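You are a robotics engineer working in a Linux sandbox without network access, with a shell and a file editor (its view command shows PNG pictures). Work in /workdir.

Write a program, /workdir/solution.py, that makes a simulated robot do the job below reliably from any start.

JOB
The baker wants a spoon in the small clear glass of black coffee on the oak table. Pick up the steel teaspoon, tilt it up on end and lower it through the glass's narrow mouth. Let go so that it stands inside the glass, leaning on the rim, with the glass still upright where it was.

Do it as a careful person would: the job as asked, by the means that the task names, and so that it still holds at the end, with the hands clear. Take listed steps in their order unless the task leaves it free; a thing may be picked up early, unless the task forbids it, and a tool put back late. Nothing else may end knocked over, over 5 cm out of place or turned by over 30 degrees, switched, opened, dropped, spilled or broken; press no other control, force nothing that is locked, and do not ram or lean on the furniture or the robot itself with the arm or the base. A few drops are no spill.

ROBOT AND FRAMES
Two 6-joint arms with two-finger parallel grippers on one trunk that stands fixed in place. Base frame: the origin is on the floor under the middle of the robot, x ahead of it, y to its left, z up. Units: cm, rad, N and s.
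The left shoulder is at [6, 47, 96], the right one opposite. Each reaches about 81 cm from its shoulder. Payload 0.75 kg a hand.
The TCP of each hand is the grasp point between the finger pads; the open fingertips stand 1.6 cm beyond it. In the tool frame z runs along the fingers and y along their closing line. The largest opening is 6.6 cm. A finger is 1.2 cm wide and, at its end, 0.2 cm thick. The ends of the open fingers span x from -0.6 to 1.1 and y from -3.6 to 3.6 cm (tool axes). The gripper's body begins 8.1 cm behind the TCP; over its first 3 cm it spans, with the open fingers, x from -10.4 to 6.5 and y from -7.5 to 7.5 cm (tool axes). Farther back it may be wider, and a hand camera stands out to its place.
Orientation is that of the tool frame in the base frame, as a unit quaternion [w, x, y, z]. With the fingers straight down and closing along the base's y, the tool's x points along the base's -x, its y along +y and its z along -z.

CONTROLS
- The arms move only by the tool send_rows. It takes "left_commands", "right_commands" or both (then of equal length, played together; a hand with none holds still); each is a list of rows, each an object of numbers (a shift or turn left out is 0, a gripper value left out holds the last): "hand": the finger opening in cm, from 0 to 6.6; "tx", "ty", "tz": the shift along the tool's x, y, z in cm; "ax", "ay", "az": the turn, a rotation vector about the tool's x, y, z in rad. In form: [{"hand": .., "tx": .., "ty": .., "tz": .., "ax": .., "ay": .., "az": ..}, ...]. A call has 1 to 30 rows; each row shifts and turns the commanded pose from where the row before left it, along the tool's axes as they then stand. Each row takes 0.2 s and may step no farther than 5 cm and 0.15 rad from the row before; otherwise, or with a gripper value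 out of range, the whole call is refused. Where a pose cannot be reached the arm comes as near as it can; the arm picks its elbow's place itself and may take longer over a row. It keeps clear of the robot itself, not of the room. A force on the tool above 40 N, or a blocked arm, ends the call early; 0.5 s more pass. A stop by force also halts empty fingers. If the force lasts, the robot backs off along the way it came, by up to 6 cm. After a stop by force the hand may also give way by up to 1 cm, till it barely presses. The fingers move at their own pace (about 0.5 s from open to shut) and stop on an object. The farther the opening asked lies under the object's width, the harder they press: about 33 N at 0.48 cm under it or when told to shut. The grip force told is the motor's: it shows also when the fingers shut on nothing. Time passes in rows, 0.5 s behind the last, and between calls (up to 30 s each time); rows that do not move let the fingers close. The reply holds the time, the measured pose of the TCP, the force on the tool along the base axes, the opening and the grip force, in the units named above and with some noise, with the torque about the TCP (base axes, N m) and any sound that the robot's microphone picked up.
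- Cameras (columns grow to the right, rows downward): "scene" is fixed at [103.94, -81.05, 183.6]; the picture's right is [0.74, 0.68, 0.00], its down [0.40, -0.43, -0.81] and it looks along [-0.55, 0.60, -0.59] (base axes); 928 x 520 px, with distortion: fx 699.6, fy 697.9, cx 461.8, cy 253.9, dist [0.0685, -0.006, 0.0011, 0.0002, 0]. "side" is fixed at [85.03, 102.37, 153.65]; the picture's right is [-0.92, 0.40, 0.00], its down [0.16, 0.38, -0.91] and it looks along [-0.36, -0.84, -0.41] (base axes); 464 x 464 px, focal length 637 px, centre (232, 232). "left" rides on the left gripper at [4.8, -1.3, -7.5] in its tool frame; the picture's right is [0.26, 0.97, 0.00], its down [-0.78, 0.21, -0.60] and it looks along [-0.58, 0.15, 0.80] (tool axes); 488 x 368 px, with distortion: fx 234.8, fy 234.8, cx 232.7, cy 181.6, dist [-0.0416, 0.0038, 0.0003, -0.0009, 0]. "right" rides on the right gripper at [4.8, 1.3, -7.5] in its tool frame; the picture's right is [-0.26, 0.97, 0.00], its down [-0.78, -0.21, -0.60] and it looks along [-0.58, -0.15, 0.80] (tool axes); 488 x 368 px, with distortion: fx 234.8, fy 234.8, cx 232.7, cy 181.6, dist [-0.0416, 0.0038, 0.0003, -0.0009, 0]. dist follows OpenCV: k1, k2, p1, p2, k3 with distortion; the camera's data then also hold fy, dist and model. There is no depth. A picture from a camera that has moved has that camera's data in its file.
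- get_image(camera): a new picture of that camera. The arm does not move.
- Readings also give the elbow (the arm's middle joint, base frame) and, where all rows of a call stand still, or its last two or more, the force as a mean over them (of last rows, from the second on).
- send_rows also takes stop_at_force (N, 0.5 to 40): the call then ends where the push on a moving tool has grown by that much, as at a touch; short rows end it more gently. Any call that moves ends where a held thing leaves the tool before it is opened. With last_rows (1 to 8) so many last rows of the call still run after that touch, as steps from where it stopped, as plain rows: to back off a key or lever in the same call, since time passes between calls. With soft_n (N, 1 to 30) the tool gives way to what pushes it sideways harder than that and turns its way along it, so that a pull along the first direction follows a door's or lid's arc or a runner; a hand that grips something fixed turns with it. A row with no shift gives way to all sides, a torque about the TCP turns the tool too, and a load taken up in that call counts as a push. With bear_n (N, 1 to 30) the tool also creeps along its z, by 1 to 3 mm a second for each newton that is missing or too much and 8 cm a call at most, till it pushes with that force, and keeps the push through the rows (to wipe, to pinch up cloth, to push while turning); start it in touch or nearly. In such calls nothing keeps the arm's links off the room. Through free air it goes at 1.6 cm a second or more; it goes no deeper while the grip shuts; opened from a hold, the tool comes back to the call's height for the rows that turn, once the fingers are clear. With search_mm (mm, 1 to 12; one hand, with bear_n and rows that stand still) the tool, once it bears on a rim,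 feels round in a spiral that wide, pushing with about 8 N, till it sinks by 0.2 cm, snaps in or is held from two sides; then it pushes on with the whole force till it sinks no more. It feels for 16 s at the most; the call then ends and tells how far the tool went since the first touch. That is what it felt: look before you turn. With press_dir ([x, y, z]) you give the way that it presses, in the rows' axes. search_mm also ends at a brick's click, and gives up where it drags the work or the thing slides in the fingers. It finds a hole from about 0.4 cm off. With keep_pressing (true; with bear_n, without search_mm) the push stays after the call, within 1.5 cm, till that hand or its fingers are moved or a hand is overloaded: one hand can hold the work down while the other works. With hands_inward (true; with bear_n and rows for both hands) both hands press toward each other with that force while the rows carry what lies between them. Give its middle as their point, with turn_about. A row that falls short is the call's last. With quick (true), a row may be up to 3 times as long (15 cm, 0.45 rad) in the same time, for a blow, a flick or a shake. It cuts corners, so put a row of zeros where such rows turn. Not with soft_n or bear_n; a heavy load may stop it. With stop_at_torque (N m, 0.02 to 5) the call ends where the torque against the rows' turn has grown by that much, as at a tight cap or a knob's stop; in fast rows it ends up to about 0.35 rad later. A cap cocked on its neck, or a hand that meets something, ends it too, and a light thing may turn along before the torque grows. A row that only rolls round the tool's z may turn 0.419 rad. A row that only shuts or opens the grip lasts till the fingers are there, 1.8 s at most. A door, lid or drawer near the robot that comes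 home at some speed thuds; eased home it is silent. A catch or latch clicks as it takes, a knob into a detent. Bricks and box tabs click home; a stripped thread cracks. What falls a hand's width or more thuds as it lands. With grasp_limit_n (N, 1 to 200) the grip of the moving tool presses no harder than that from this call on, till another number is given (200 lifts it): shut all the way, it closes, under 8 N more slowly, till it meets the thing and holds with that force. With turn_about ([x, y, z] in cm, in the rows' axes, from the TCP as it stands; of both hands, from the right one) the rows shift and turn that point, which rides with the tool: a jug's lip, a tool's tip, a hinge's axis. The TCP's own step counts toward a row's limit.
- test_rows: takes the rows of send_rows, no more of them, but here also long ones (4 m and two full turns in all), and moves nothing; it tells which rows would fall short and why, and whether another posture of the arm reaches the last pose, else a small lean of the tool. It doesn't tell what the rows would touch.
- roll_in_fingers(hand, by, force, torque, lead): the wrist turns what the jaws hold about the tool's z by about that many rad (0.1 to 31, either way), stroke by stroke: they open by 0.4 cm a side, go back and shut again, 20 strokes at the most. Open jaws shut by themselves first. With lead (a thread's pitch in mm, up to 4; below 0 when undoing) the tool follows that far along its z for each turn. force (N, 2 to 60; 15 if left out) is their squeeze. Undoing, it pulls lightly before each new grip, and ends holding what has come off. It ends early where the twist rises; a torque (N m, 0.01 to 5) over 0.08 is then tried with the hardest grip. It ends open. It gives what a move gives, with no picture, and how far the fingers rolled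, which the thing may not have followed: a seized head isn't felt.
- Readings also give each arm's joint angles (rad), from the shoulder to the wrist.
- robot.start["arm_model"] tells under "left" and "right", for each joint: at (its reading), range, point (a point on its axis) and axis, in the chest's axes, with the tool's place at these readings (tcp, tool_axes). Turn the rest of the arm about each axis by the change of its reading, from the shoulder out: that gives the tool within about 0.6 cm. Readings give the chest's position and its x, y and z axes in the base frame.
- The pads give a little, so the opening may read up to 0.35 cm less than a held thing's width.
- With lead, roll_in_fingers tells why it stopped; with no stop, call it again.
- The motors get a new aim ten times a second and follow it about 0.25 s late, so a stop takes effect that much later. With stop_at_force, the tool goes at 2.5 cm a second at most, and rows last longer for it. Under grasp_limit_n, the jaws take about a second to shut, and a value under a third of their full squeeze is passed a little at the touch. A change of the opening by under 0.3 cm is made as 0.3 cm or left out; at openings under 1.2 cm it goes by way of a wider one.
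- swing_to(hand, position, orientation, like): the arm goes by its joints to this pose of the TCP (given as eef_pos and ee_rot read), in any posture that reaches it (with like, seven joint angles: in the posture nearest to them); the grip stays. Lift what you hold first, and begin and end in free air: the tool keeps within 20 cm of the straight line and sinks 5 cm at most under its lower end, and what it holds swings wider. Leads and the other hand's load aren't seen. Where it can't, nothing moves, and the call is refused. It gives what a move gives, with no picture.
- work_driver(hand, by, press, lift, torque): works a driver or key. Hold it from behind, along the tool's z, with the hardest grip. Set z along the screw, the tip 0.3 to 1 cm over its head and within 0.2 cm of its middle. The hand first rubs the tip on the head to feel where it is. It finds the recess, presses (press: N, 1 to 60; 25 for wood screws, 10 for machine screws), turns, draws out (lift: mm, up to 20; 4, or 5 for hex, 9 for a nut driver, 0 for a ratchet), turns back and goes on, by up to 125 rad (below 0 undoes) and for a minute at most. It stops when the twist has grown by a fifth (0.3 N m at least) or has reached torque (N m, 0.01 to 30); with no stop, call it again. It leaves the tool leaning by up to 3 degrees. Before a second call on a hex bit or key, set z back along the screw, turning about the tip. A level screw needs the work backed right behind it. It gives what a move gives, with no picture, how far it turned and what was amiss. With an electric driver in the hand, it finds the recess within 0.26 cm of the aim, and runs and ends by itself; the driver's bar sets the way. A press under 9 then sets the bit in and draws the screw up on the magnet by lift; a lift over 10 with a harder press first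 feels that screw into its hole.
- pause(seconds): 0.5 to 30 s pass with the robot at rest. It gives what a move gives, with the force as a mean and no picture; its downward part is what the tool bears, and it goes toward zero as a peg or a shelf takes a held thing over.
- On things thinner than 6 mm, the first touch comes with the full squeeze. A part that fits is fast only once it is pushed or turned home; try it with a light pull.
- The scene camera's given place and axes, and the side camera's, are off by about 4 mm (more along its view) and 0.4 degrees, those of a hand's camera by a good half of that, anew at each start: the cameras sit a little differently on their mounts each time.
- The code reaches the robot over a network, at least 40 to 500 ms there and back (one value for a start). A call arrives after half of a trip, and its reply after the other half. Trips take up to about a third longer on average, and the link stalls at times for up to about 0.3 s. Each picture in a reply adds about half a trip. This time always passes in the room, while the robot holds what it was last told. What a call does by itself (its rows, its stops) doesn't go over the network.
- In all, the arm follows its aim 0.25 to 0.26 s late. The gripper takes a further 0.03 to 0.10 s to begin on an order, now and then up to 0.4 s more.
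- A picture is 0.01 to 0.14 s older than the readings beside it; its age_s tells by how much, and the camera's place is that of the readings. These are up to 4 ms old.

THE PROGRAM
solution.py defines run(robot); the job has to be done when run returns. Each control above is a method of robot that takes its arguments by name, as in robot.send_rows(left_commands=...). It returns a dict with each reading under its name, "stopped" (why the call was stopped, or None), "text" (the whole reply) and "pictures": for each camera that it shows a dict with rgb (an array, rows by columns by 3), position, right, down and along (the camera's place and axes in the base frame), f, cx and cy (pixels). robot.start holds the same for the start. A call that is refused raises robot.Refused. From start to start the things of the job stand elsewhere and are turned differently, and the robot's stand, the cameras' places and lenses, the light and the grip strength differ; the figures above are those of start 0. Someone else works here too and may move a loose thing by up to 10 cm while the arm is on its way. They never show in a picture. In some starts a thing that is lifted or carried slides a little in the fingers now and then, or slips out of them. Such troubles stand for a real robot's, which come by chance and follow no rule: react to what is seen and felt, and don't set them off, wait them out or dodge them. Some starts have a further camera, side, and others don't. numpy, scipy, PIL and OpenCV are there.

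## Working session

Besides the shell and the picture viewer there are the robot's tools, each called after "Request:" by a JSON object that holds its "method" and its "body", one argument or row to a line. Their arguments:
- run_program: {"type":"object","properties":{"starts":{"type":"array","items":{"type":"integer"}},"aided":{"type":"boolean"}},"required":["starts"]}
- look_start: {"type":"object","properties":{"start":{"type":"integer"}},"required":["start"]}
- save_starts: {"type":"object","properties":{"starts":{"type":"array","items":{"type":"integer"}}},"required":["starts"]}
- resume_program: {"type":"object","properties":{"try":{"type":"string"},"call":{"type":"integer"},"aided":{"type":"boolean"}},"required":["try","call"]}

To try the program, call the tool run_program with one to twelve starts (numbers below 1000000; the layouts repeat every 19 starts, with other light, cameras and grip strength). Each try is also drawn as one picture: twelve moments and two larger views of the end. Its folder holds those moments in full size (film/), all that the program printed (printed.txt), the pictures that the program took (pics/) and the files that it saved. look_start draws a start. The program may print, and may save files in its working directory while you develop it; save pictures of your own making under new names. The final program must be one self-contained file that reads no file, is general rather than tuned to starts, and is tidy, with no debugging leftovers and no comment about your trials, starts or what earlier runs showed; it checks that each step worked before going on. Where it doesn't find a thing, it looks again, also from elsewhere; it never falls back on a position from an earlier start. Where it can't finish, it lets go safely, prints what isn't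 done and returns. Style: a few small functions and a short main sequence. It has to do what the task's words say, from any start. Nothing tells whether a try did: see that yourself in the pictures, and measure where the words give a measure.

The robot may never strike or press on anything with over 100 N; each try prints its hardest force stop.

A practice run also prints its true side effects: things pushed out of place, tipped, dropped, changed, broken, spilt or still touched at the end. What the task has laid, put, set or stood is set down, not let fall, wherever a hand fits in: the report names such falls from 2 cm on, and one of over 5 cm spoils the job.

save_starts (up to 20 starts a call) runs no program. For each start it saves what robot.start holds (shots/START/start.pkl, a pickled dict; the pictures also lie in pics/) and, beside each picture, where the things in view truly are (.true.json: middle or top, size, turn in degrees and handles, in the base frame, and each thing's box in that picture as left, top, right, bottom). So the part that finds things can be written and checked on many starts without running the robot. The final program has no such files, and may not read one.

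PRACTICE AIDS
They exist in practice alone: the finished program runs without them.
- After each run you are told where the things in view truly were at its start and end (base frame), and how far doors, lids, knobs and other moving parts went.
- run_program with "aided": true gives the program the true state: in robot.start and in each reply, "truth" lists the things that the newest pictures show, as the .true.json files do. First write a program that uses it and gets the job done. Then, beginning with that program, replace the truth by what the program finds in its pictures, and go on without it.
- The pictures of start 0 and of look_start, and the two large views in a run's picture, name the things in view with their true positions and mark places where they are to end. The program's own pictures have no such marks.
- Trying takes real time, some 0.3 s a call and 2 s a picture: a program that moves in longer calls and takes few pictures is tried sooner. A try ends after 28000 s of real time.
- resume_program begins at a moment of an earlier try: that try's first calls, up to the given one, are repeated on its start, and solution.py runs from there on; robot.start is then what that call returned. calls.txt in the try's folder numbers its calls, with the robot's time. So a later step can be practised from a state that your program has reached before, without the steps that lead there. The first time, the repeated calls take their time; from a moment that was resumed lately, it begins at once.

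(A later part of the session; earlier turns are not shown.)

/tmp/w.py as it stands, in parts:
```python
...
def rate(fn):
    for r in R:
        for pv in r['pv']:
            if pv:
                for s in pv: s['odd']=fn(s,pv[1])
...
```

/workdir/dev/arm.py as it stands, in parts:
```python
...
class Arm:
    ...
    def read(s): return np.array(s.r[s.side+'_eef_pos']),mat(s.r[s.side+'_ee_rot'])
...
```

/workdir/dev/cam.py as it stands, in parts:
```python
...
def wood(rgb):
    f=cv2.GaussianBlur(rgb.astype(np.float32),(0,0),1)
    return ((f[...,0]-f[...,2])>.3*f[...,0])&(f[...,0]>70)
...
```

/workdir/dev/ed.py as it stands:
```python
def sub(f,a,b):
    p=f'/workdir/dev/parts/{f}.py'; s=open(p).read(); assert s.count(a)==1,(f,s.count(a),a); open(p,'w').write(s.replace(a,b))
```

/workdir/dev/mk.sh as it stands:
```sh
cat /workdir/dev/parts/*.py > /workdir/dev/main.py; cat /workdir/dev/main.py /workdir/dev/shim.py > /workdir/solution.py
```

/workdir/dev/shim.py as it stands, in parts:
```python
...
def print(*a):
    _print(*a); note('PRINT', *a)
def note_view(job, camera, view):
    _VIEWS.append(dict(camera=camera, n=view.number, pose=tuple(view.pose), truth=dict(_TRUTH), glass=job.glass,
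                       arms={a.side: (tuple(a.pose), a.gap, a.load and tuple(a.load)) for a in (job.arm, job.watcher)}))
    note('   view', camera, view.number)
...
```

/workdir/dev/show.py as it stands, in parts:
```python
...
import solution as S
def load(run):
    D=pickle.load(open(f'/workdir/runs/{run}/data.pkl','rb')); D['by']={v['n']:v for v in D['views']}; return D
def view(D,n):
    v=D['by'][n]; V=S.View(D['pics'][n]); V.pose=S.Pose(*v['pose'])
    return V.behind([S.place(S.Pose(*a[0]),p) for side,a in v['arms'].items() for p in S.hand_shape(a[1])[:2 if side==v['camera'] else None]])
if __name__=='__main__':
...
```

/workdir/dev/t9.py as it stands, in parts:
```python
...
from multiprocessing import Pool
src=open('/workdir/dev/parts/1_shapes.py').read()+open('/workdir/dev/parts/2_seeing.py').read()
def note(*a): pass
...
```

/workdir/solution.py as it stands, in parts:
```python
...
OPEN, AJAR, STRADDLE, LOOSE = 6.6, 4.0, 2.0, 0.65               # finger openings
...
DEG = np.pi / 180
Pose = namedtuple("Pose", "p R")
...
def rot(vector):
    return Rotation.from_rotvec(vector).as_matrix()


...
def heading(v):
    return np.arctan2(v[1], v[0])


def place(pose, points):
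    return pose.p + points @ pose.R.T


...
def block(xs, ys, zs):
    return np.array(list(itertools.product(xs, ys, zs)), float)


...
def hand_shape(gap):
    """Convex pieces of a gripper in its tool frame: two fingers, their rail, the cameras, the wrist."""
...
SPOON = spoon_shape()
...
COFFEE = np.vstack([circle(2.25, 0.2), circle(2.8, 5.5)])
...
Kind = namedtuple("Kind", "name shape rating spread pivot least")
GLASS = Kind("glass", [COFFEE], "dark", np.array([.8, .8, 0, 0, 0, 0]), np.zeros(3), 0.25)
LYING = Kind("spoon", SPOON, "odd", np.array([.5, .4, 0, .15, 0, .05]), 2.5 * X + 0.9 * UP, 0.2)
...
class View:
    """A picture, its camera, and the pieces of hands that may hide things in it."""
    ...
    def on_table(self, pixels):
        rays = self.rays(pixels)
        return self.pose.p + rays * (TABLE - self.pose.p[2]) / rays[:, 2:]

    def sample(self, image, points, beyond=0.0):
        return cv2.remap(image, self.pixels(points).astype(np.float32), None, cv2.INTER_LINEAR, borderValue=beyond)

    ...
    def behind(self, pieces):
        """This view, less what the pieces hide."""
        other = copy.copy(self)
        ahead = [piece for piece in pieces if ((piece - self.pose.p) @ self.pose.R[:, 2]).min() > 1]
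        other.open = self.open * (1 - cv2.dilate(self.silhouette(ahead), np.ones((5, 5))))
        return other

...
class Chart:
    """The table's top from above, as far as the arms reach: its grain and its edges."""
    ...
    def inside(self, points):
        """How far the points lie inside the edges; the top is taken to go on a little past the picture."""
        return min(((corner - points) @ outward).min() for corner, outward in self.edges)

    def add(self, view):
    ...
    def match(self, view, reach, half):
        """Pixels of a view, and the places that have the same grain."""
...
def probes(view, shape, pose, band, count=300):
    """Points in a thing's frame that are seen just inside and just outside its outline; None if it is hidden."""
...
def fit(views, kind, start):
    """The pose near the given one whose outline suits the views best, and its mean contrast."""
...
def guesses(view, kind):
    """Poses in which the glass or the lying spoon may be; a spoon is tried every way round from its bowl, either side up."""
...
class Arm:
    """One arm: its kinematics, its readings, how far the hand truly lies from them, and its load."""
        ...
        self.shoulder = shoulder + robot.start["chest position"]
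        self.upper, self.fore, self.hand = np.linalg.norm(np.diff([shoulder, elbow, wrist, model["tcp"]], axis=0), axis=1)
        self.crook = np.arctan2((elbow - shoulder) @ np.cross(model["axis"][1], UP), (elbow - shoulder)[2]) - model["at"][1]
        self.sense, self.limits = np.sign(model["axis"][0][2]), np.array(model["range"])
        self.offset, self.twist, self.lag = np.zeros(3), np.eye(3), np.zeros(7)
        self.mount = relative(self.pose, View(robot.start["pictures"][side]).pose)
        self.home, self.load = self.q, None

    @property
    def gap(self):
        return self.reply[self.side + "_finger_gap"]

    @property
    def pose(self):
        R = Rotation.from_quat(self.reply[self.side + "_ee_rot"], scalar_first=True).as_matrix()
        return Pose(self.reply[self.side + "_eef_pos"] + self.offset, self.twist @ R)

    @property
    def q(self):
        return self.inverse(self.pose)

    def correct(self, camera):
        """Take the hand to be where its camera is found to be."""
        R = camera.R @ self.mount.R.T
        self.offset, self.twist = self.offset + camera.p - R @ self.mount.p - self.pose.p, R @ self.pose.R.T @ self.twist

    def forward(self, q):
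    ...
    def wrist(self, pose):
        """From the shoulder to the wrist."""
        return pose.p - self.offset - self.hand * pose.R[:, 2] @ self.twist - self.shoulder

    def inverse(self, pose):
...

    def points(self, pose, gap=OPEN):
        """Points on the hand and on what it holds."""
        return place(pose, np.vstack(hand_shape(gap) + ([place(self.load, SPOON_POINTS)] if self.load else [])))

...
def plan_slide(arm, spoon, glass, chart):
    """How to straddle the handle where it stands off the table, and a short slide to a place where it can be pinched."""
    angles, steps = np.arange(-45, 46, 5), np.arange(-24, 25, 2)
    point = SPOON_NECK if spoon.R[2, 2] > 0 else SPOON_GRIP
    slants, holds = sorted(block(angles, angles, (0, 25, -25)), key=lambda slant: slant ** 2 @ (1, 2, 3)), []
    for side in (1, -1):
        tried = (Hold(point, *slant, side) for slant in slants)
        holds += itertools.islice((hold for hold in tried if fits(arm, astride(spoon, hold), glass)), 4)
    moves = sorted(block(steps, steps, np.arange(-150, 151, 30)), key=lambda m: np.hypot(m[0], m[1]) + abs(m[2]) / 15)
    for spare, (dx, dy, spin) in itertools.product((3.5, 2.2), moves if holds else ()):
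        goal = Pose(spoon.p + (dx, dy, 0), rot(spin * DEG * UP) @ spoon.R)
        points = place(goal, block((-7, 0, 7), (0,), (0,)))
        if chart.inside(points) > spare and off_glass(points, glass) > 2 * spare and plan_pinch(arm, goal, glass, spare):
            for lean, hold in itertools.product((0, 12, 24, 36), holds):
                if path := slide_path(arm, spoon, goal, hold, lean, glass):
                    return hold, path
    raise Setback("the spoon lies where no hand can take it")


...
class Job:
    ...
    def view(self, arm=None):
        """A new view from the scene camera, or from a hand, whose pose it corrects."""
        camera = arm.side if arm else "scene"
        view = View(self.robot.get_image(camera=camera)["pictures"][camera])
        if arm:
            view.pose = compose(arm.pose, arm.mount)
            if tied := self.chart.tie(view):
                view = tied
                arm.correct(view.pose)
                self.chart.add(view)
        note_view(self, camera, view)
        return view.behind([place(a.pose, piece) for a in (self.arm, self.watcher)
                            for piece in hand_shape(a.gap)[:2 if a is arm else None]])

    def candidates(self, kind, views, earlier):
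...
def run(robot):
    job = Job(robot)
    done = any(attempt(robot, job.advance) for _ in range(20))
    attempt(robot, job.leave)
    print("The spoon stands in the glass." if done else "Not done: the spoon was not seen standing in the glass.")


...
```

View /tmp/a.png

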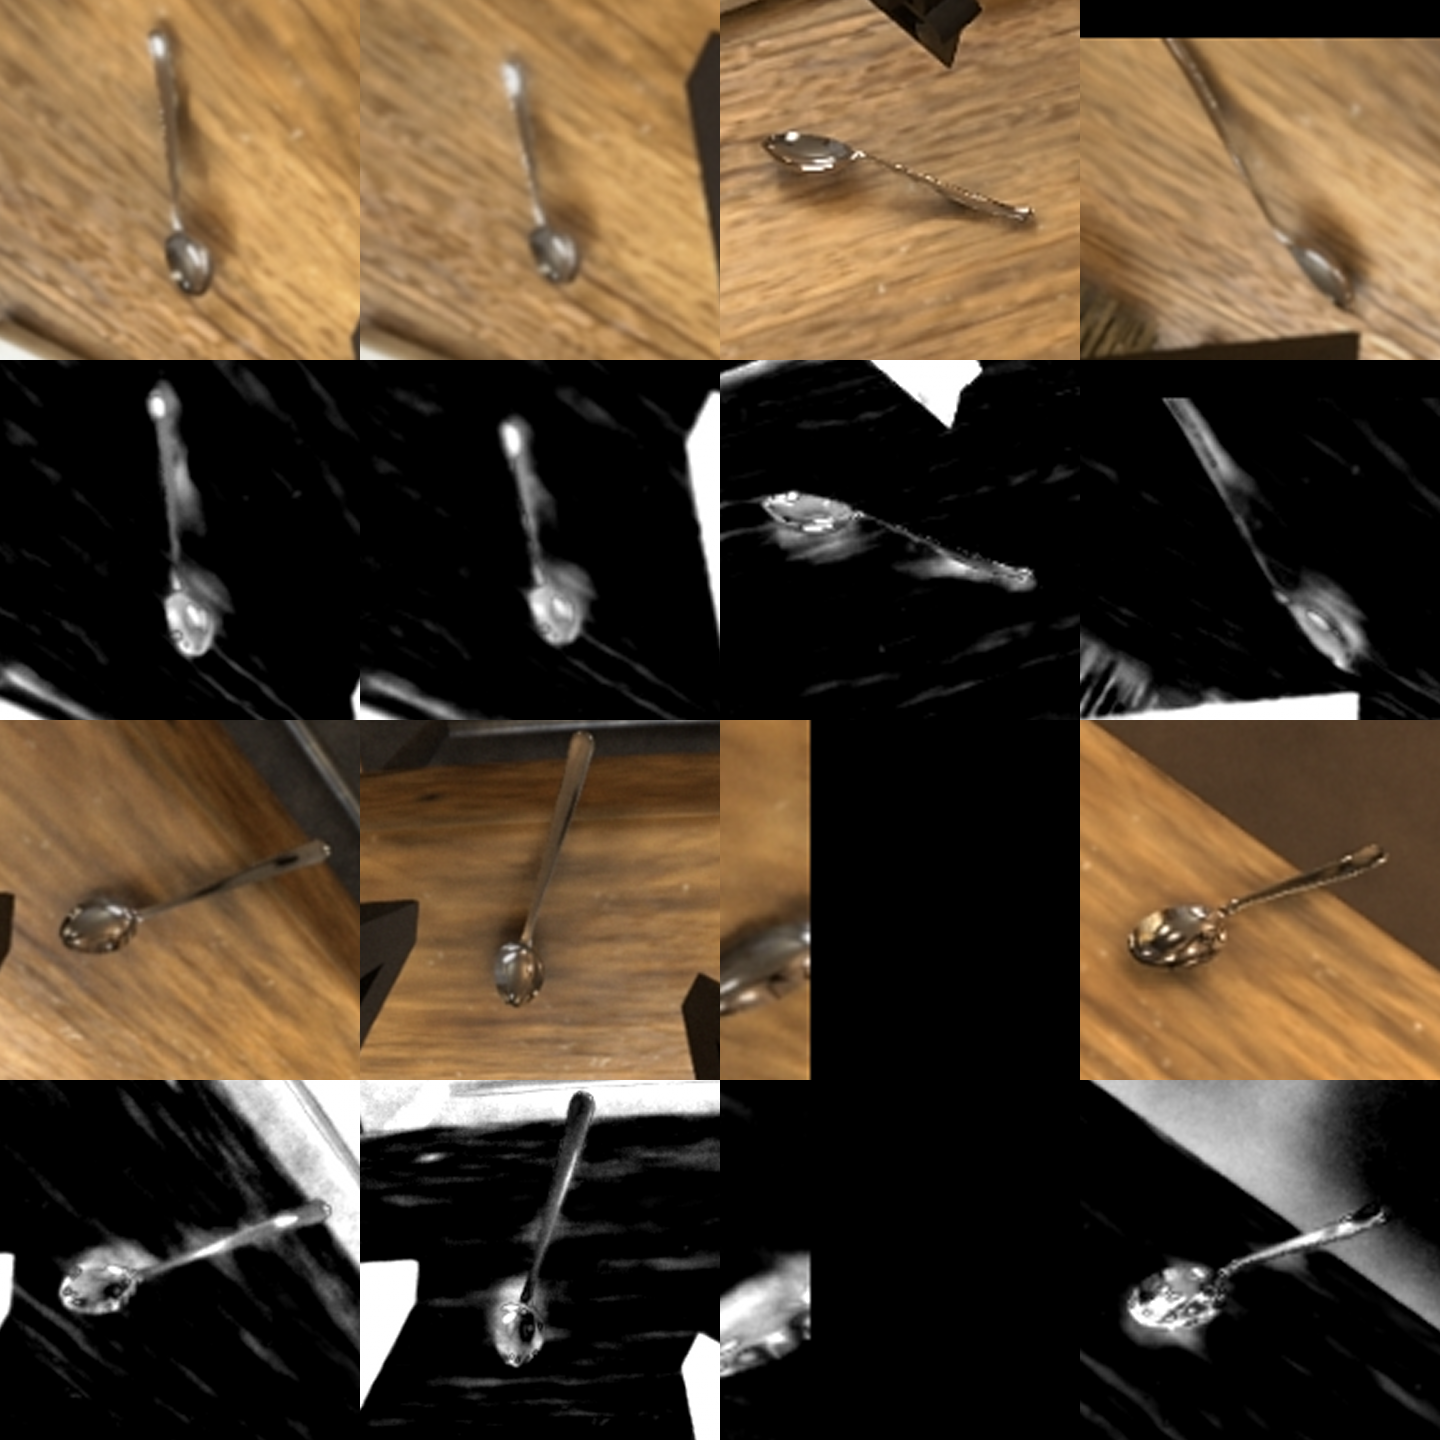

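```bash
cd /workdir; python - <<'E'
import sys; sys.path.insert(0,'dev')
from ed import sub
sub('3_moving','''    @property
    def pose(self):
        R = Rotation.from_quat(self.reply[self.side + "_ee_rot"], scalar_first=True).as_matrix()
        return Pose(self.reply[self.side + "_eef_pos"] + self.offset, self.twist @ R)
''','''    @property
    def reading(self):
        R = Rotation.from_quat(self.reply[self.side + "_ee_rot"], scalar_first=True).as_matrix()
        return Pose(np.array(self.reply[self.side + "_eef_pos"]), R)

    @property
    def pose(self):
        return Pose(self.reading.p + self.offset, self.twist @ self.reading.R)
''')
sub('3_moving','''        self.offset, self.twist = self.offset + camera.p - R @ self.mount.p - self.pose.p, R @ self.pose.R.T @ self.twist
''','''        self.offset, self.twist = camera.p - R @ self.mount.p - self.reading.p, R @ self.reading.R.T
''')
sub('3_moving','''    def points(self, pose, gap=OPEN):''','''    def body(self):
        """Convex pieces of the hand and the arm as they stand, the fingers first."""
        joints = np.array([self.shoulder + self.wrist(self.pose), self.reply[self.side + "_elbow"], self.shoulder])
        housings = [joint + self.offset + block(*[(-4, 4)] * 3) for joint in joints]
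        return [place(self.pose, piece) for piece in hand_shape(self.gap)] + [np.vstack(housings[i:i + 2]) for i in (0, 1)]

    def points(self, pose, gap=OPEN):''')
sub('5_job','''        return view.behind([place(a.pose, piece) for a in (self.arm, self.watcher)
                            for piece in hand_shape(a.gap)[:2 if a is arm else None]])
''','''        return view.behind([piece for a in (self.arm, self.watcher) for piece in a.body()[:2 if a is arm else None]])
''')
sub('2_seeing','''        """How far the points lie inside the edges; the top is taken to go on a little past the picture."""
        return min(((corner - points) @ outward).min() for corner, outward in self.edges)
''','''        """How far each point lies inside the edges; the top is taken to go on a little past the picture."""
        return np.min([(corner - points) @ outward for corner, outward in self.edges], 0)

    def crop(self, view):
        """The view, less what it shows beyond the edges."""
        places, other = view.on_table(np.dstack(np.indices(view.open.shape)[::-1])), copy.copy(view)
        other.open = view.open * (self.inside(places) > 0.3).reshape(view.open.shape)
        return other
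''')
sub('4_planning','chart.inside(points) > spare','chart.inside(points).min() > spare')
sub('1_shapes','np.zeros(3), 0.25)','np.zeros(3), 0.22)')
sub('5_job','for _ in range(20))','for _ in range(30))')
s=open('dev/shim.py').read()
s=s.replace("glass=job.glass,\n","glass=job.glass, bodies={a.side: a.body() for a in (job.arm, job.watcher)},\n")
open('dev/shim.py','w').write(s)
s=open('dev/show.py').read()
s=s.replace("    return V.behind([S.place(","""    V.pose=S.Pose(V.pose.p,S.Rotation.from_matrix(V.pose.R).as_matrix())
    if 'bodies' not in v:
        if not ARMS: st=pickle.load(open('/workdir/shots/0/start.pkl','rb')); ARMS.update({s:S.Arm(types.SimpleNamespace(start=st),s) for s in ('left','right')})
        v['bodies']={}
        for side,a in v['arms'].items():
            A=ARMS[side]; P=S.Pose(*a[0]); q=A.inverse(P); el=A.shoulder+A.upper*(S.rot(A.sense*q[0]*S.UP)@S.rot((q[1]+A.crook)*S.Y))[:,2]
            A.reply={side+'_elbow':el,side+'_eef_pos':P.p,side+'_ee_rot':S.Rotation.from_matrix(P.R).as_quat(scalar_first=True),side+'_finger_gap':a[1]}
            v['bodies'][side]=A.body()
    return V.behind([p for side,b in v['bodies'].items() for p in b[:2 if side==v['camera'] else None]])
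    return V.behind([S.place(""").replace("def load(run)","import types\nARMS={}\ndef load(run)")
open('dev/show.py','w').write(s)
E
sh dev/mk.sh; cat > /tmp/y.py <<'E'
import sys,time; sys.path[:0]=['/workdir','/workdir/dev']
from solution import *
import show
from PIL import Image
t=[]
for run,ns in (('016_start38',(29,22,37)),('016_start41',(92,88,87)),('015_start31',(7,24)),('015_start37',(10,7)),('015_start35',(5,6))):
    D=show.load(run); C=Chart(View(D['pics'][0]))
    for n in ns:
        V=show.view(D,n); t0=time.time(); W=C.crop(V); print('%.2f'%(time.time()-t0),W.open.dtype,end=' ')
        im=V.rgb.astype(np.uint8).copy()
        for m,c in ((W.open,(255,0,255)),(V.open,(0,255,255))): cv2.drawContours(im,cv2.findContours((m<.5).astype(np.uint8),cv2.RETR_LIST,cv2.CHAIN_APPROX_NONE)[0],-1,c,1)
        k=min(640/im.shape[1],368/im.shape[0]); im=cv2.resize(im,None,fx=k,fy=k,interpolation=cv2.INTER_AREA); c=np.zeros((370,642,3),np.uint8); c[:im.shape[0],:im.shape[1]]=im; t.append(c)
Image.fromarray(np.vstack([np.hstack(t[i:i+3]) for i in range(0,12,3)])).save('/tmp/a.png')
E
python /tmp/y.py
```

```text
Traceback (most recent call last):
  File "/tmp/y.py", line 9, in <module>
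    V=show.view(D,n); t0=time.time(); W=C.crop(V); print('%.2f'%(time.time()-t0),W.open.dtype,end=' ')
                                                   ~~~~~^^^^^^^^^^^^^^^^^^^^^^^^^^^^^^^^^^^^^^^^^^^^^^
TypeError: print() got an unexpected keyword argument 'end'
```

View /tmp/a.png

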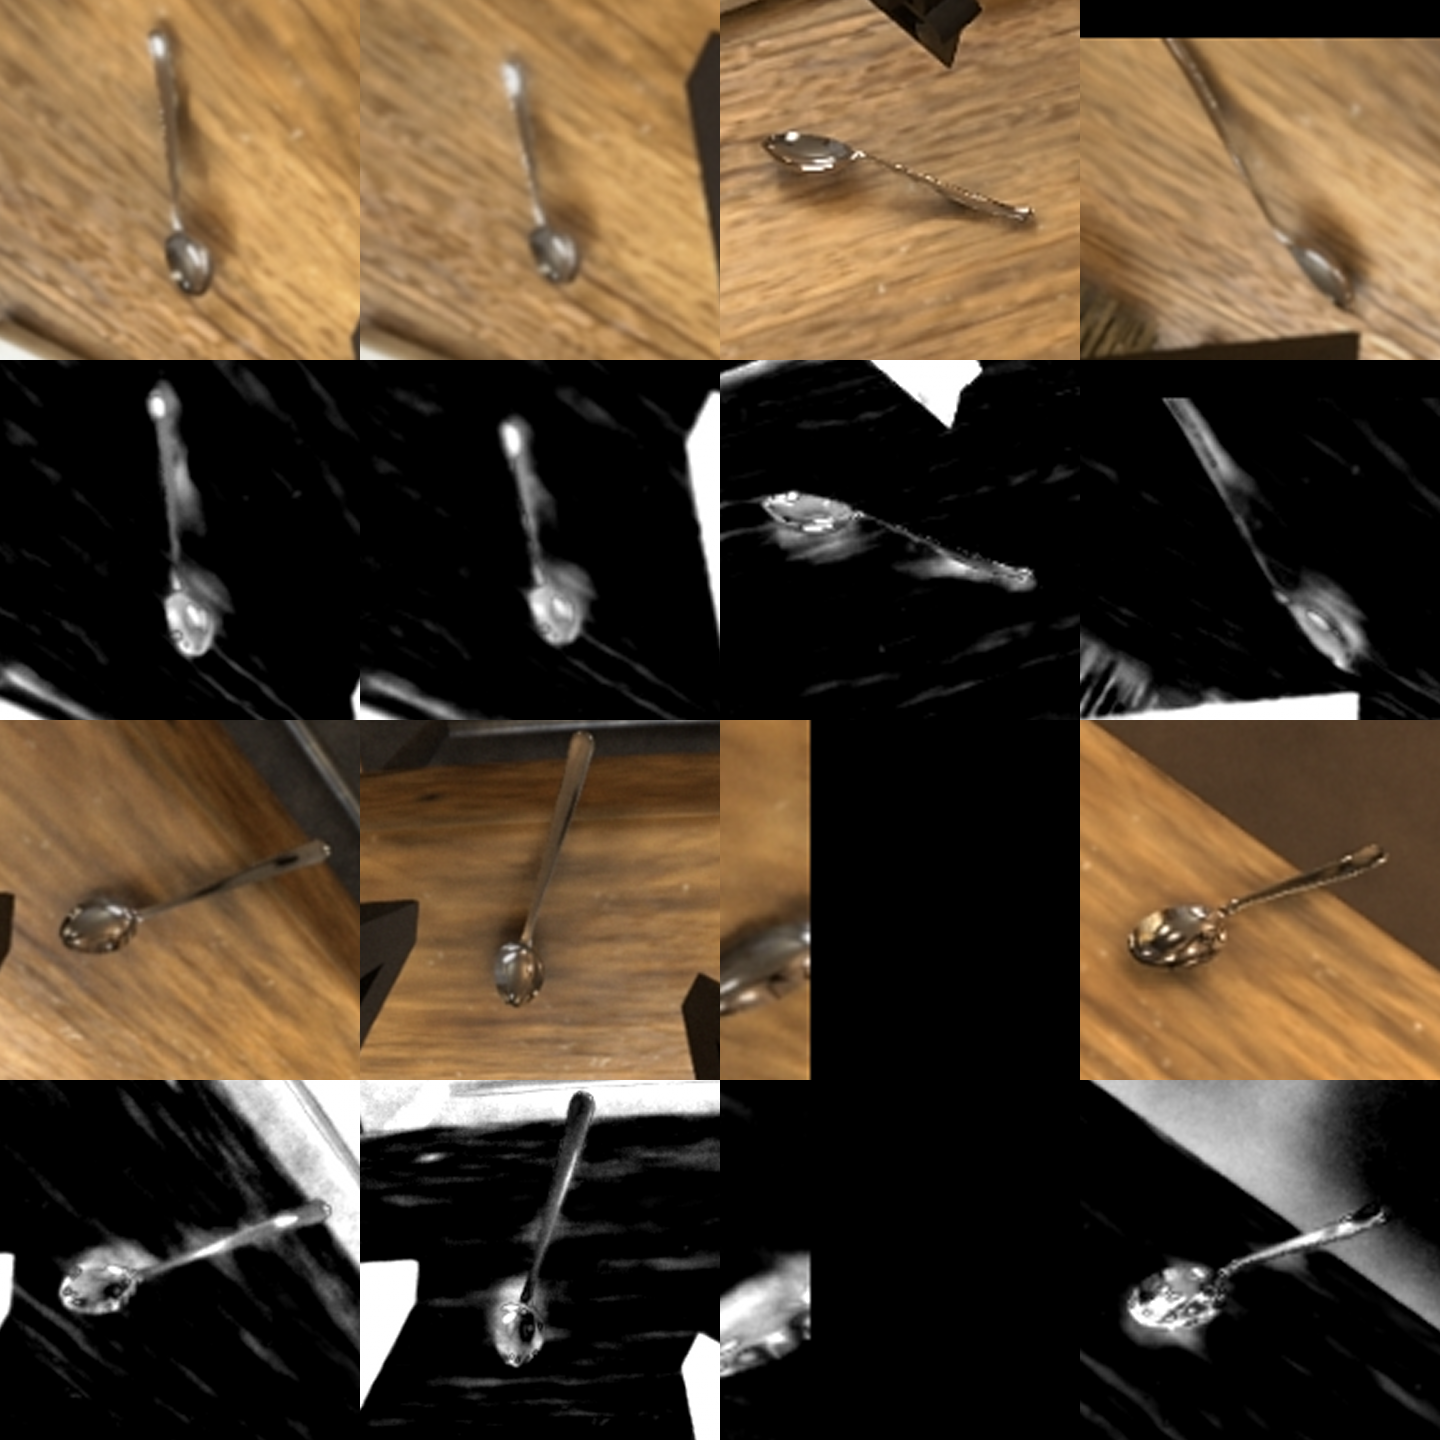

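```bash
cd /workdir; sed -i "s/,end=' ')/)/" /tmp/y.py; python /tmp/y.py | tr '\n' ' '
```

```text
0.12 float32 0.11 float32 0.03 float32 0.10 float32 0.03 float32 0.03 float32 0.08 float32 0.08 float32 0.10 float32 0.08 float32 0.03 float32 0.12 float32 
```

View /tmp/a.png

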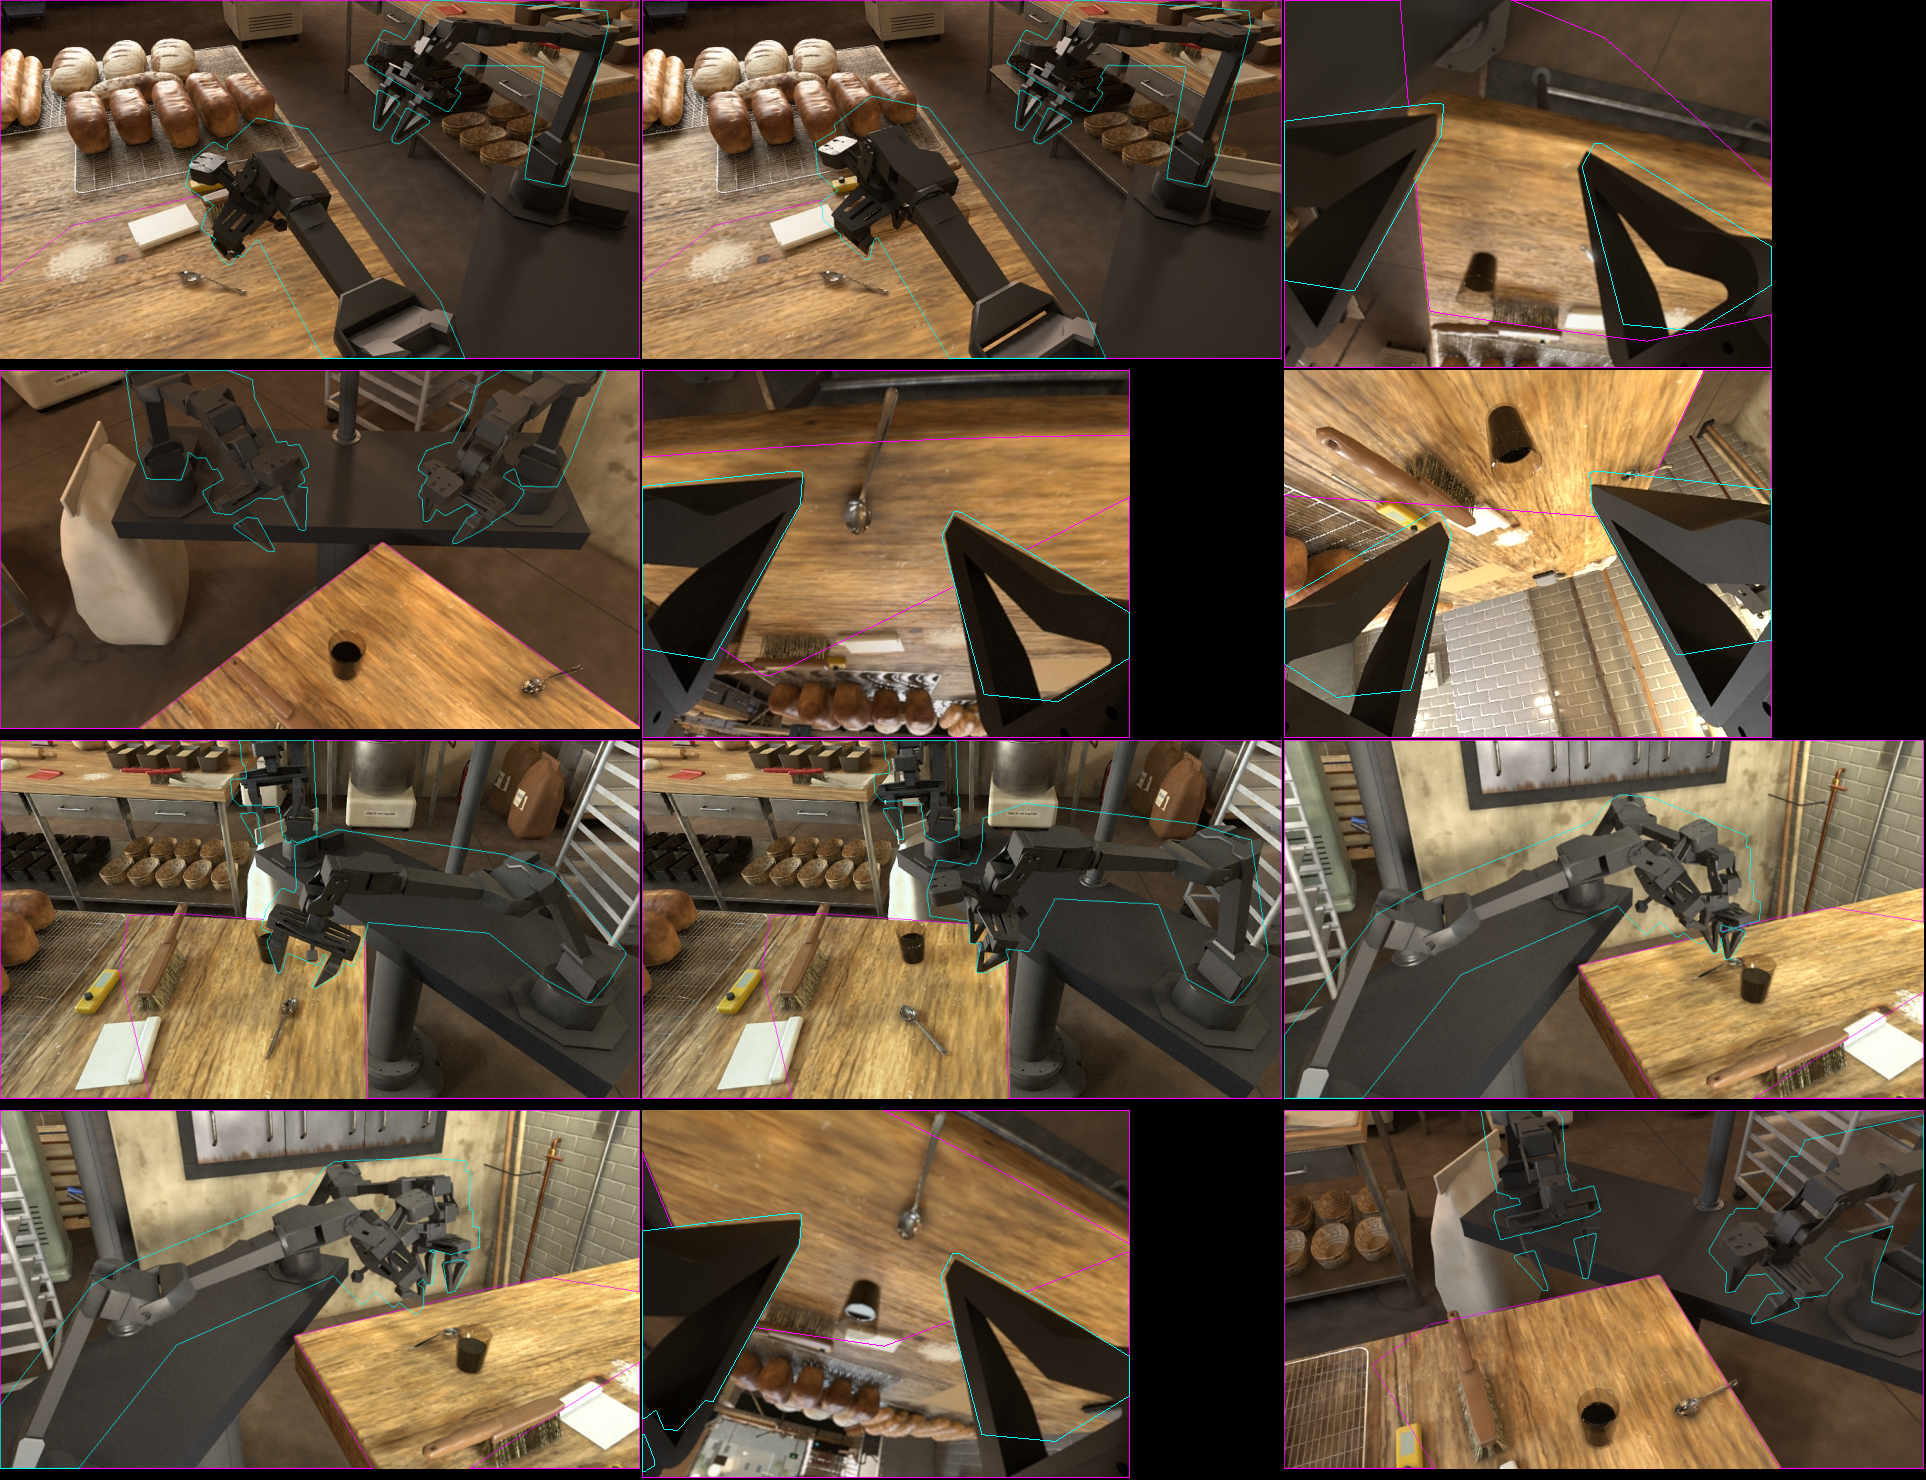

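```bash
cd /workdir; python - <<'E'
import sys; sys.path.insert(0,'dev')
from ed import sub
sub('3_moving','block(*[(-4, 4)] * 3)','block(*[(-3, 3)] * 3)')
E
sh dev/mk.sh; cat > dev/t20.py <<'E'
import sys,types,pickle,os,glob,re; sys.path[:0]=['/workdir','/workdir/dev']
from solution import *
import show
def events(first):
    for run in sorted(os.path.basename(p) for p in glob.glob('/workdir/runs/0*') if os.path.exists(p+'/data.pkl') and int(os.path.basename(p)[:3])>=first):
        L=open(f'/workdir/runs/{run}/log.txt').read().split('\n'); ns=[]; D=None; k=0
        for l in L:
            m=re.match(r' +view (\w+) (\d+)',l)
            if m: ns.append(int(m[2]))
            if l.startswith('find spoon') and k<(18 if run=='016_start41' else 9):
                D=D or show.load(run); k+=1
                yield run,D,ns[-2:]
def feats(v):
    weight = v.wood[..., None]
    usual = (v.rgb * weight).sum((0, 1)) / (weight.sum() + 1)
    total, share = (cv2.GaussianBlur(image, (0, 0), 14) for image in (v.rgb * weight, v.wood))
    around = (total + 0.02 * usual) / (share[..., None] + 0.02)
    pale = 1 - (v.rgb[..., 0] - v.rgb[..., 2]) / np.maximum(around[..., 0] - around[..., 2], 5)
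    shade = np.log((around[..., 1] + 8) / (v.rgb[..., 1] + 8))
    L=np.log(v.rgb[...,1]+8); tex=cv2.GaussianBlur(np.abs(L-cv2.GaussianBlur(L,(0,0),2)),(0,0),.7)
    return np.dstack([pale,shade,tex]).astype(np.float32)
if __name__=='__main__':
  R=[]
  for i,(run,D,ns) in enumerate(events(10)):
    if i%2!=int(sys.argv[1]): continue
    rec=D['by'][ns[-1]]; g=rec['glass']; T=rec['truth']; chart=Chart(View(D['pics'][0]))
    V=[chart.crop(show.view(D,n).behind([g+COFFEE])) for n in ns]; F=[feats(v) for v in V]
    true=np.r_[np.array(T['teaspoon']['centre'][:2])+g[:2]-T['coffee glass']['centre'][:2],90]
    sh=np.array([[6,47,96],[6,-47,96]])
    for st in [p for v in V for p in guesses(v,LYING) if chart.inside(p.p)>-5 and np.linalg.norm(p.p-sh,axis=1).min()<82]:
        p,sc=fit(V,LYING,st)
        if sc>0.08:
            dy=abs((heading(p.R[:,0])/DEG-T['teaspoon']['yaw']+180)%360-180); pv=[]
            for v,f in zip(V,F):
                sides=probes(v,SPOON,p,0.4)
                pv.append(sides and [dict(q=s.astype(np.float32),f=v.sample(f,place(p,s)[None])[0]) for s in sides])
            R.append(dict(run=run,ns=ns,p=p.p,R=p.R,tilt=T['teaspoon']['tilt'],d=np.linalg.norm((p.p-true)[:2]),dy=dy,sc=sc,pv=pv,inside=chart.inside(p.p)))
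  pickle.dump(R,open(f'/tmp/Q{sys.argv[1]}.pkl','wb'))
E
python dev/t20.py 0 & python dev/t20.py 1; wait; ls -la /tmp/Q*
```

```text
-rw-r--r-- 1 agent agent 13733501 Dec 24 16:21 /tmp/Q0.pkl
-rw-r--r-- 1 agent agent 12784907 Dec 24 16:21 /tmp/Q1.pkl
```

```bash
cd /workdir; cat > /tmp/x.py <<'E'
import pickle,numpy as np,itertools,sys,warnings; warnings.simplefilter('ignore')
np.set_printoptions(precision=2,suppress=True,linewidth=220)
R=pickle.load(open('/tmp/Q0.pkl','rb'))+pickle.load(open('/tmp/Q1.pkl','rb'))
ev={}
for r in R: ev.setdefault((r['run'],r['ns'][0]),[]).append(r)
def quad(r,rate,rate_out=None):
    out=[]
    for pv in r['pv']:
        if pv:
            i,o=pv; a,b=rate(i['f']),(rate_out or rate)(o['f']); row=[]
            for front,left in itertools.product((1,0),repeat=2):
                x,y=a[(i['q'][:,0]>2.5)==front],b[((o['q'][:,0]>2.5)==front)&((o['q'][:,1]>0)==left)]
                row.append(x.mean()-y.mean() if len(x) and len(y) else 0)
            out.append(row)
    return np.sum(out,0)/2 if out else np.zeros(4)
def rep(name,rate,show=0,rate_out=None,comb=lambda q:(q.min()+q.mean())/2):
    for r in R: r['q']=quad(r,rate,rate_out); r['x']=comb(r['q'])
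    best=[max([r for r in e if r['d']<1.5 and r['dy']<15],key=lambda r:r['x'],default=None) for e in ev.values()]
    k=np.array([b is not None and all(b['pv']) for b in best]); T=np.array([b['x'] if b else -1 for b in best])
    F=np.array([max([r['x'] for r in e if r['d']>11],default=-1) for e in ev.values()]); P=np.array([max([r['x'] for r in e if 2.5<r['d']<11 or r['d']<2.5 and r['dy']>20],default=-1) for e in ev.values()])
    print(f'{name:22s}',k.sum(),'true',np.percentile(T[k],[0,2,5,10,50]),'far',np.percentile(F,[90,95,98,100]),'ratio %.2f'%(np.percentile(T[k],4)/np.percentile(F,97)),'margin',np.sort((T-np.maximum(F,P))[k])[:5])
    for r in sorted([r for r in R if r['d']>11],key=lambda r:-r['x'])[:show]: print('  F',r['run'],r['ns'],r['p'],'%.2f in %.1f d %.1f dy %.0f'%(r['x'],r['inside'],r['d'],r['dy']),[bool(p) for p in r['pv']],r['q'])
    for r in sorted([b for b,kk in zip(best,k) if kk],key=lambda r:r['x'])[:show]: print('  T',r['run'],r['ns'],r['p'],'%.2f in %.1f'%(r['x'],r['inside']),r['q'])
def mk(dark=.6,bright=.6,off=.12,gain=1,tex=0,pw=1):
    return lambda f:np.clip(gain*(pw*np.clip(f[:,0],0,1)+dark*np.maximum(f[:,1],0)+bright*np.maximum(-f[:,1],0)+tex*f[:,2]-off),0,1)
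if __name__=='__main__':
  rep('now',mk(),8)
  for d in (.3,0,-.3):
    for b in (.6,1.5): rep(f'dark {d} bright {b}',mk(d,b))
  for t in (1,3):
    for d in (.6,0,-.3): rep(f'tex {t} dark {d}',mk(d,1,.12+.04*t,tex=t))
  rep('gain2',mk(gain=2)); rep('gain2 d0',mk(0,1,gain=2)); rep('off .25 gain 2',mk(off=.25,gain=2))
E
python /tmp/x.py
```

```text
now                    125 true [0.14 0.15 0.23 0.26 0.34] far [0.07 0.09 0.14 0.18] ratio 1.64 margin [-0.02 -0.    0.01  0.07  0.1 ]
  F 016_start38 [17, 18] [78.52 12.24 91.52] 0.18 in 15.5 d 16.9 dy 39 [True, True] [0.22 0.21 0.16 0.18]
  F 016_start38 [21, 22] [78.52 12.26 91.52] 0.16 in 15.5 d 16.9 dy 39 [True, True] [0.2  0.22 0.16 0.14]
  F 016_start38 [19, 20] [78.65 12.44 91.51] 0.15 in 15.6 d 17.0 dy 38 [True, True] [0.25 0.25 0.11 0.17]
  F 010_start13 [45, 46] [ 76.65 -12.65  90.01] 0.15 in 15.9 d 42.7 dy 49 [True, True] [0.08 0.33 0.14 0.32]
  F 015_start30 [5, 6] [ 80.15 -15.94  90.  ] 0.13 in 1.5 d 47.5 dy 78 [False, True] [0.16 0.29 0.11 0.09]
  F 015_start26 [5, 6] [ 78.33 -12.32  90.  ] 0.13 in 2.4 d 36.1 dy 103 [False, True] [0.13 0.21 0.14 0.11]
  F 015_start32 [27, 28] [74.9  11.99 90.07] 0.13 in 11.0 d 23.7 dy 172 [True, False] [0.11 0.2  0.12 0.13]
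  F 013_start12 [45, 46] [64.19 10.54 90.01] 0.12 in 17.7 d 12.7 dy 105 [True, True] [0.43 0.34 0.03 0.05]
  T 016_start38 [21, 22] [62.21 15.03 90.03] 0.14 in 27.3 [0.31 0.47 0.01 0.3 ]
  T 016_start41 [97, 98] [60.71 36.48 91.51] 0.15 in 2.7 [0.33 0.14 0.15 0.11]
  T 016_start38 [19, 20] [62.74 15.48 91.42] 0.15 in 27.1 [0.35 0.24 0.09 0.12]
  T 016_start41 [93, 94] [60.71 35.5  90.  ] 0.15 in 3.4 [0.19 0.17 0.17 0.14]
  T 015_start35 [9, 10] [46.96 20.09 90.  ] 0.20 in 5.1 [0.22 0.39 0.15 0.27]
  T 016_start38 [33, 34] [62.27 15.   90.02] 0.21 in 27.3 [0.28 0.44 0.13 0.29]
  T 015_start29 [15, 16] [55.79 20.22 90.03] 0.23 in 11.5 [0.24 0.38 0.17 0.36]
  T 016_start38 [27, 28] [62.26 15.01 90.03] 0.23 in 27.3 [0.29 0.47 0.15 0.32]
dark 0.3 bright 0.6    125 true [0.11 0.14 0.21 0.23 0.32] far [0.06 0.07 0.12 0.16] ratio 2.04 margin [0.01 0.02 0.03 0.03 0.08]
dark 0.3 bright 1.5    125 true [0.11 0.15 0.23 0.24 0.31] far [0.06 0.07 0.11 0.14] ratio 2.11 margin [0.01 0.03 0.05 0.06 0.07]
dark 0 bright 0.6      125 true [0.07 0.14 0.18 0.2  0.26] far [0.04 0.05 0.06 0.16] ratio 3.08 margin [0.01 0.02 0.04 0.05 0.08]
dark 0 bright 1.5      125 true [0.07 0.14 0.18 0.2  0.27] far [0.05 0.05 0.06 0.14] ratio 2.86 margin [0.02 0.02 0.03 0.07 0.1 ]
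dark -0.3 bright 0.6   125 true [0.03 0.11 0.13 0.15 0.21] far [0.04 0.04 0.05 0.16] ratio 3.11 margin [0.01 0.01 0.02 0.05 0.05]
dark -0.3 bright 1.5   125 true [0.03 0.12 0.13 0.14 0.21] far [0.04 0.05 0.05 0.14] ratio 2.53 margin [-0.01  0.02  0.04  0.06  0.07]
tex 1 dark 0.6         125 true [0.16 0.19 0.28 0.3  0.4 ] far [0.08 0.11 0.15 0.19] ratio 1.99 margin [-0.    0.01  0.03  0.11  0.13]
tex 1 dark 0           125 true [0.09 0.17 0.24 0.26 0.34] far [0.05 0.06 0.08 0.16] ratio 3.09 margin [0.02 0.06 0.07 0.09 0.12]
tex 1 dark -0.3        125 true [0.06 0.15 0.2  0.21 0.29] far [0.04 0.05 0.06 0.15] ratio 3.65 margin [0.03 0.05 0.07 0.1  0.12]
tex 3 dark 0.6         125 true [0.17 0.23 0.29 0.34 0.41] far [0.1  0.12 0.15 0.2 ] ratio 1.90 margin [0.04 0.04 0.05 0.12 0.12]
tex 3 dark 0           125 true [0.12 0.22 0.29 0.33 0.42] far [0.07 0.1  0.12 0.15] ratio 2.30 margin [0.01 0.04 0.13 0.14 0.14]
tex 3 dark -0.3        125 true [0.09 0.2  0.26 0.29 0.4 ] far [0.05 0.06 0.08 0.15] ratio 3.67 margin [0.03 0.04 0.13 0.14 0.16]
gain2                  125 true [0.16 0.23 0.3  0.33 0.43] far [0.11 0.15 0.19 0.3 ] ratio 1.43 margin [-0.04  0.02  0.05  0.06  0.08]
gain2 d0               125 true [0.13 0.23 0.34 0.36 0.45] far [0.07 0.09 0.11 0.16] ratio 3.30 margin [0.01 0.08 0.11 0.11 0.13]
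off .25 gain 2         125 true [0.18 0.23 0.31 0.36 0.47] far [0.1  0.12 0.2  0.26] ratio 1.80 margin [-0.07  0.02  0.04  0.13  0.13]
```

```bash
cd /workdir; cat > /tmp/z.py <<'E'
import sys; sys.path.insert(0,'/tmp')
from x import *
for d,t,off,g in itertools.product((0.15,0,-.2),(0,1.5),(.12,.18),(1.5,2.2)):
    rep(f'd{d} t{t} o{off} g{g}',mk(d,.6,off+.04*t,g,t))
rep('pick',mk(0,.6,.18,2,1.5),6)
E
python /tmp/z.py
```

```text
d0.15 t0 o0.12 g1.5    125 true [0.13 0.2  0.29 0.32 0.41] far [0.07 0.08 0.13 0.17] ratio 2.49 margin [0.01 0.05 0.07 0.09 0.1 ]
d0.15 t0 o0.12 g2.2    125 true [0.17 0.24 0.35 0.4  0.47] far [0.09 0.1  0.17 0.19] ratio 2.55 margin [0.01 0.05 0.06 0.14 0.14]
d0.15 t0 o0.18 g1.5    125 true [0.12 0.18 0.28 0.29 0.4 ] far [0.06 0.08 0.1  0.17] ratio 2.80 margin [0.02 0.04 0.06 0.08 0.09]
d0.15 t0 o0.18 g2.2    125 true [0.17 0.23 0.35 0.38 0.48] far [0.08 0.1  0.15 0.2 ] ratio 2.65 margin [0.02 0.05 0.08 0.13 0.15]
d0.15 t1.5 o0.12 g1.5  125 true [0.16 0.24 0.33 0.39 0.47] far [0.09 0.11 0.15 0.19] ratio 2.53 margin [0.03 0.06 0.1  0.14 0.15]
d0.15 t1.5 o0.12 g2.2  125 true [0.18 0.26 0.32 0.37 0.45] far [0.11 0.14 0.17 0.21] ratio 2.03 margin [0.05 0.06 0.06 0.07 0.11]
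d0.15 t1.5 o0.18 g1.5  125 true [0.16 0.25 0.33 0.38 0.49] far [0.08 0.1  0.14 0.2 ] ratio 2.40 margin [0.02 0.06 0.11 0.15 0.15]
d0.15 t1.5 o0.18 g2.2  125 true [0.19 0.29 0.37 0.41 0.49] far [0.1  0.13 0.18 0.2 ] ratio 2.35 margin [0.04 0.09 0.1  0.11 0.11]
d0 t0 o0.12 g1.5       125 true [0.1  0.19 0.27 0.29 0.38] far [0.06 0.07 0.09 0.17] ratio 3.12 margin [0.01 0.04 0.05 0.08 0.12]
d0 t0 o0.12 g2.2       125 true [0.14 0.24 0.35 0.38 0.47] far [0.08 0.09 0.12 0.19] ratio 3.07 margin [0.01 0.06 0.12 0.13 0.13]
d0 t0 o0.18 g1.5       125 true [0.09 0.17 0.24 0.26 0.36] far [0.05 0.06 0.08 0.18] ratio 3.43 margin [0.01 0.03 0.05 0.05 0.12]
d0 t0 o0.18 g2.2       125 true [0.13 0.22 0.34 0.36 0.46] far [0.07 0.08 0.11 0.2 ] ratio 3.48 margin [0.01 0.05 0.09 0.11 0.15]
d0 t1.5 o0.12 g1.5     125 true [0.14 0.25 0.32 0.38 0.47] far [0.08 0.1  0.13 0.19] ratio 2.66 margin [0.01 0.06 0.13 0.13 0.15]
d0 t1.5 o0.12 g2.2     125 true [0.16 0.28 0.37 0.39 0.47] far [0.1  0.13 0.17 0.19] ratio 2.23 margin [0.01 0.08 0.09 0.09 0.11]
d0 t1.5 o0.18 g1.5     125 true [0.14 0.24 0.33 0.37 0.48] far [0.07 0.1  0.12 0.2 ] ratio 2.67 margin [0.01 0.07 0.13 0.15 0.15]
d0 t1.5 o0.18 g2.2     125 true [0.17 0.28 0.37 0.43 0.51] far [0.09 0.12 0.16 0.2 ] ratio 2.53 margin [-0.    0.08  0.14  0.14  0.15]
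d-0.2 t0 o0.12 g1.5    125 true [0.07 0.18 0.22 0.25 0.33] far [0.05 0.06 0.07 0.16] ratio 3.35 margin [0.01 0.04 0.06 0.06 0.11]
d-0.2 t0 o0.12 g2.2    125 true [0.09 0.23 0.3  0.34 0.43] far [0.07 0.07 0.09 0.19] ratio 3.64 margin [0.01 0.06 0.07 0.09 0.14]
d-0.2 t0 o0.18 g1.5    125 true [0.06 0.15 0.19 0.21 0.3 ] far [0.04 0.05 0.06 0.17] ratio 3.16 margin [0.01 0.02 0.05 0.06 0.09]
d-0.2 t0 o0.18 g2.2    125 true [0.08 0.21 0.26 0.3  0.4 ] far [0.06 0.07 0.08 0.2 ] ratio 3.74 margin [0.02 0.03 0.06 0.07 0.14]
d-0.2 t1.5 o0.12 g1.5  125 true [0.11 0.25 0.32 0.35 0.46] far [0.07 0.08 0.09 0.19] ratio 3.41 margin [0.02 0.06 0.15 0.16 0.18]
d-0.2 t1.5 o0.12 g2.2  125 true [0.14 0.29 0.36 0.42 0.5 ] far [0.09 0.11 0.12 0.19] ratio 2.79 margin [0.01 0.06 0.13 0.15 0.15]
d-0.2 t1.5 o0.18 g1.5  125 true [0.1  0.22 0.3  0.33 0.46] far [0.06 0.07 0.09 0.2 ] ratio 3.48 margin [0.02 0.07 0.11 0.16 0.17]
d-0.2 t1.5 o0.18 g2.2  125 true [0.13 0.29 0.37 0.42 0.52] far [0.08 0.1  0.12 0.2 ] ratio 3.21 margin [0.01 0.07 0.17 0.17 0.18]
pick                   125 true [0.16 0.27 0.37 0.4  0.48] far [0.09 0.12 0.16 0.18] ratio 2.46 margin [0.01 0.07 0.11 0.11 0.12]
  F 015_start30 [5, 6] [ 80.15 -15.94  90.  ] 0.18 in 1.5 d 47.5 dy 78 [False, True] [0.14 0.25 0.29 0.2 ]
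  F 016_start38 [21, 22] [78.97 12.35 90.05] 0.17 in 15.3 d 17.3 dy 50 [True, True] [0.34 0.33 0.14 0.12]
  F 015_start26 [5, 6] [ 78.33 -12.32  90.  ] 0.17 in 2.4 d 36.1 dy 103 [False, True] [0.11 0.27 0.31 0.23]
  F 015_start26 [5, 6] [ 78.3  -12.59  91.43] 0.17 in 2.2 d 36.4 dy 104 [True, True] [0.09 0.33 0.18 0.42]
  F 016_start38 [17, 18] [78.81 12.14 90.04] 0.17 in 15.2 d 17.2 dy 51 [True, True] [0.32 0.26 0.14 0.12]
  F 016_start38 [21, 22] [78.52 12.26 91.52] 0.16 in 15.5 d 16.9 dy 39 [True, True] [0.25 0.26 0.11 0.24]
  T 016_start38 [19, 20] [62.74 15.48 91.42] 0.16 in 27.1 [0.4  0.47 0.05 0.17]
  T 016_start41 [97, 98] [60.71 36.48 91.51] 0.24 in 2.7 [0.56 0.17 0.27 0.24]
  T 016_start41 [93, 94] [60.25 36.24 91.5 ] 0.26 in 2.5 [0.25 0.47 0.38 0.2 ]
  T 013_start21 [5, 6] [63.51 13.14 90.  ] 0.29 in 15.3 [0.37 0.18 0.45 0.58]
  T 016_start38 [21, 22] [62.21 15.03 90.03] 0.29 in 27.3 [0.48 0.63 0.16 0.42]
  T 015_start32 [5, 6] [59.75 22.18 90.  ] 0.34 in 18.2 [0.39 0.21 0.63 0.6 ]
```

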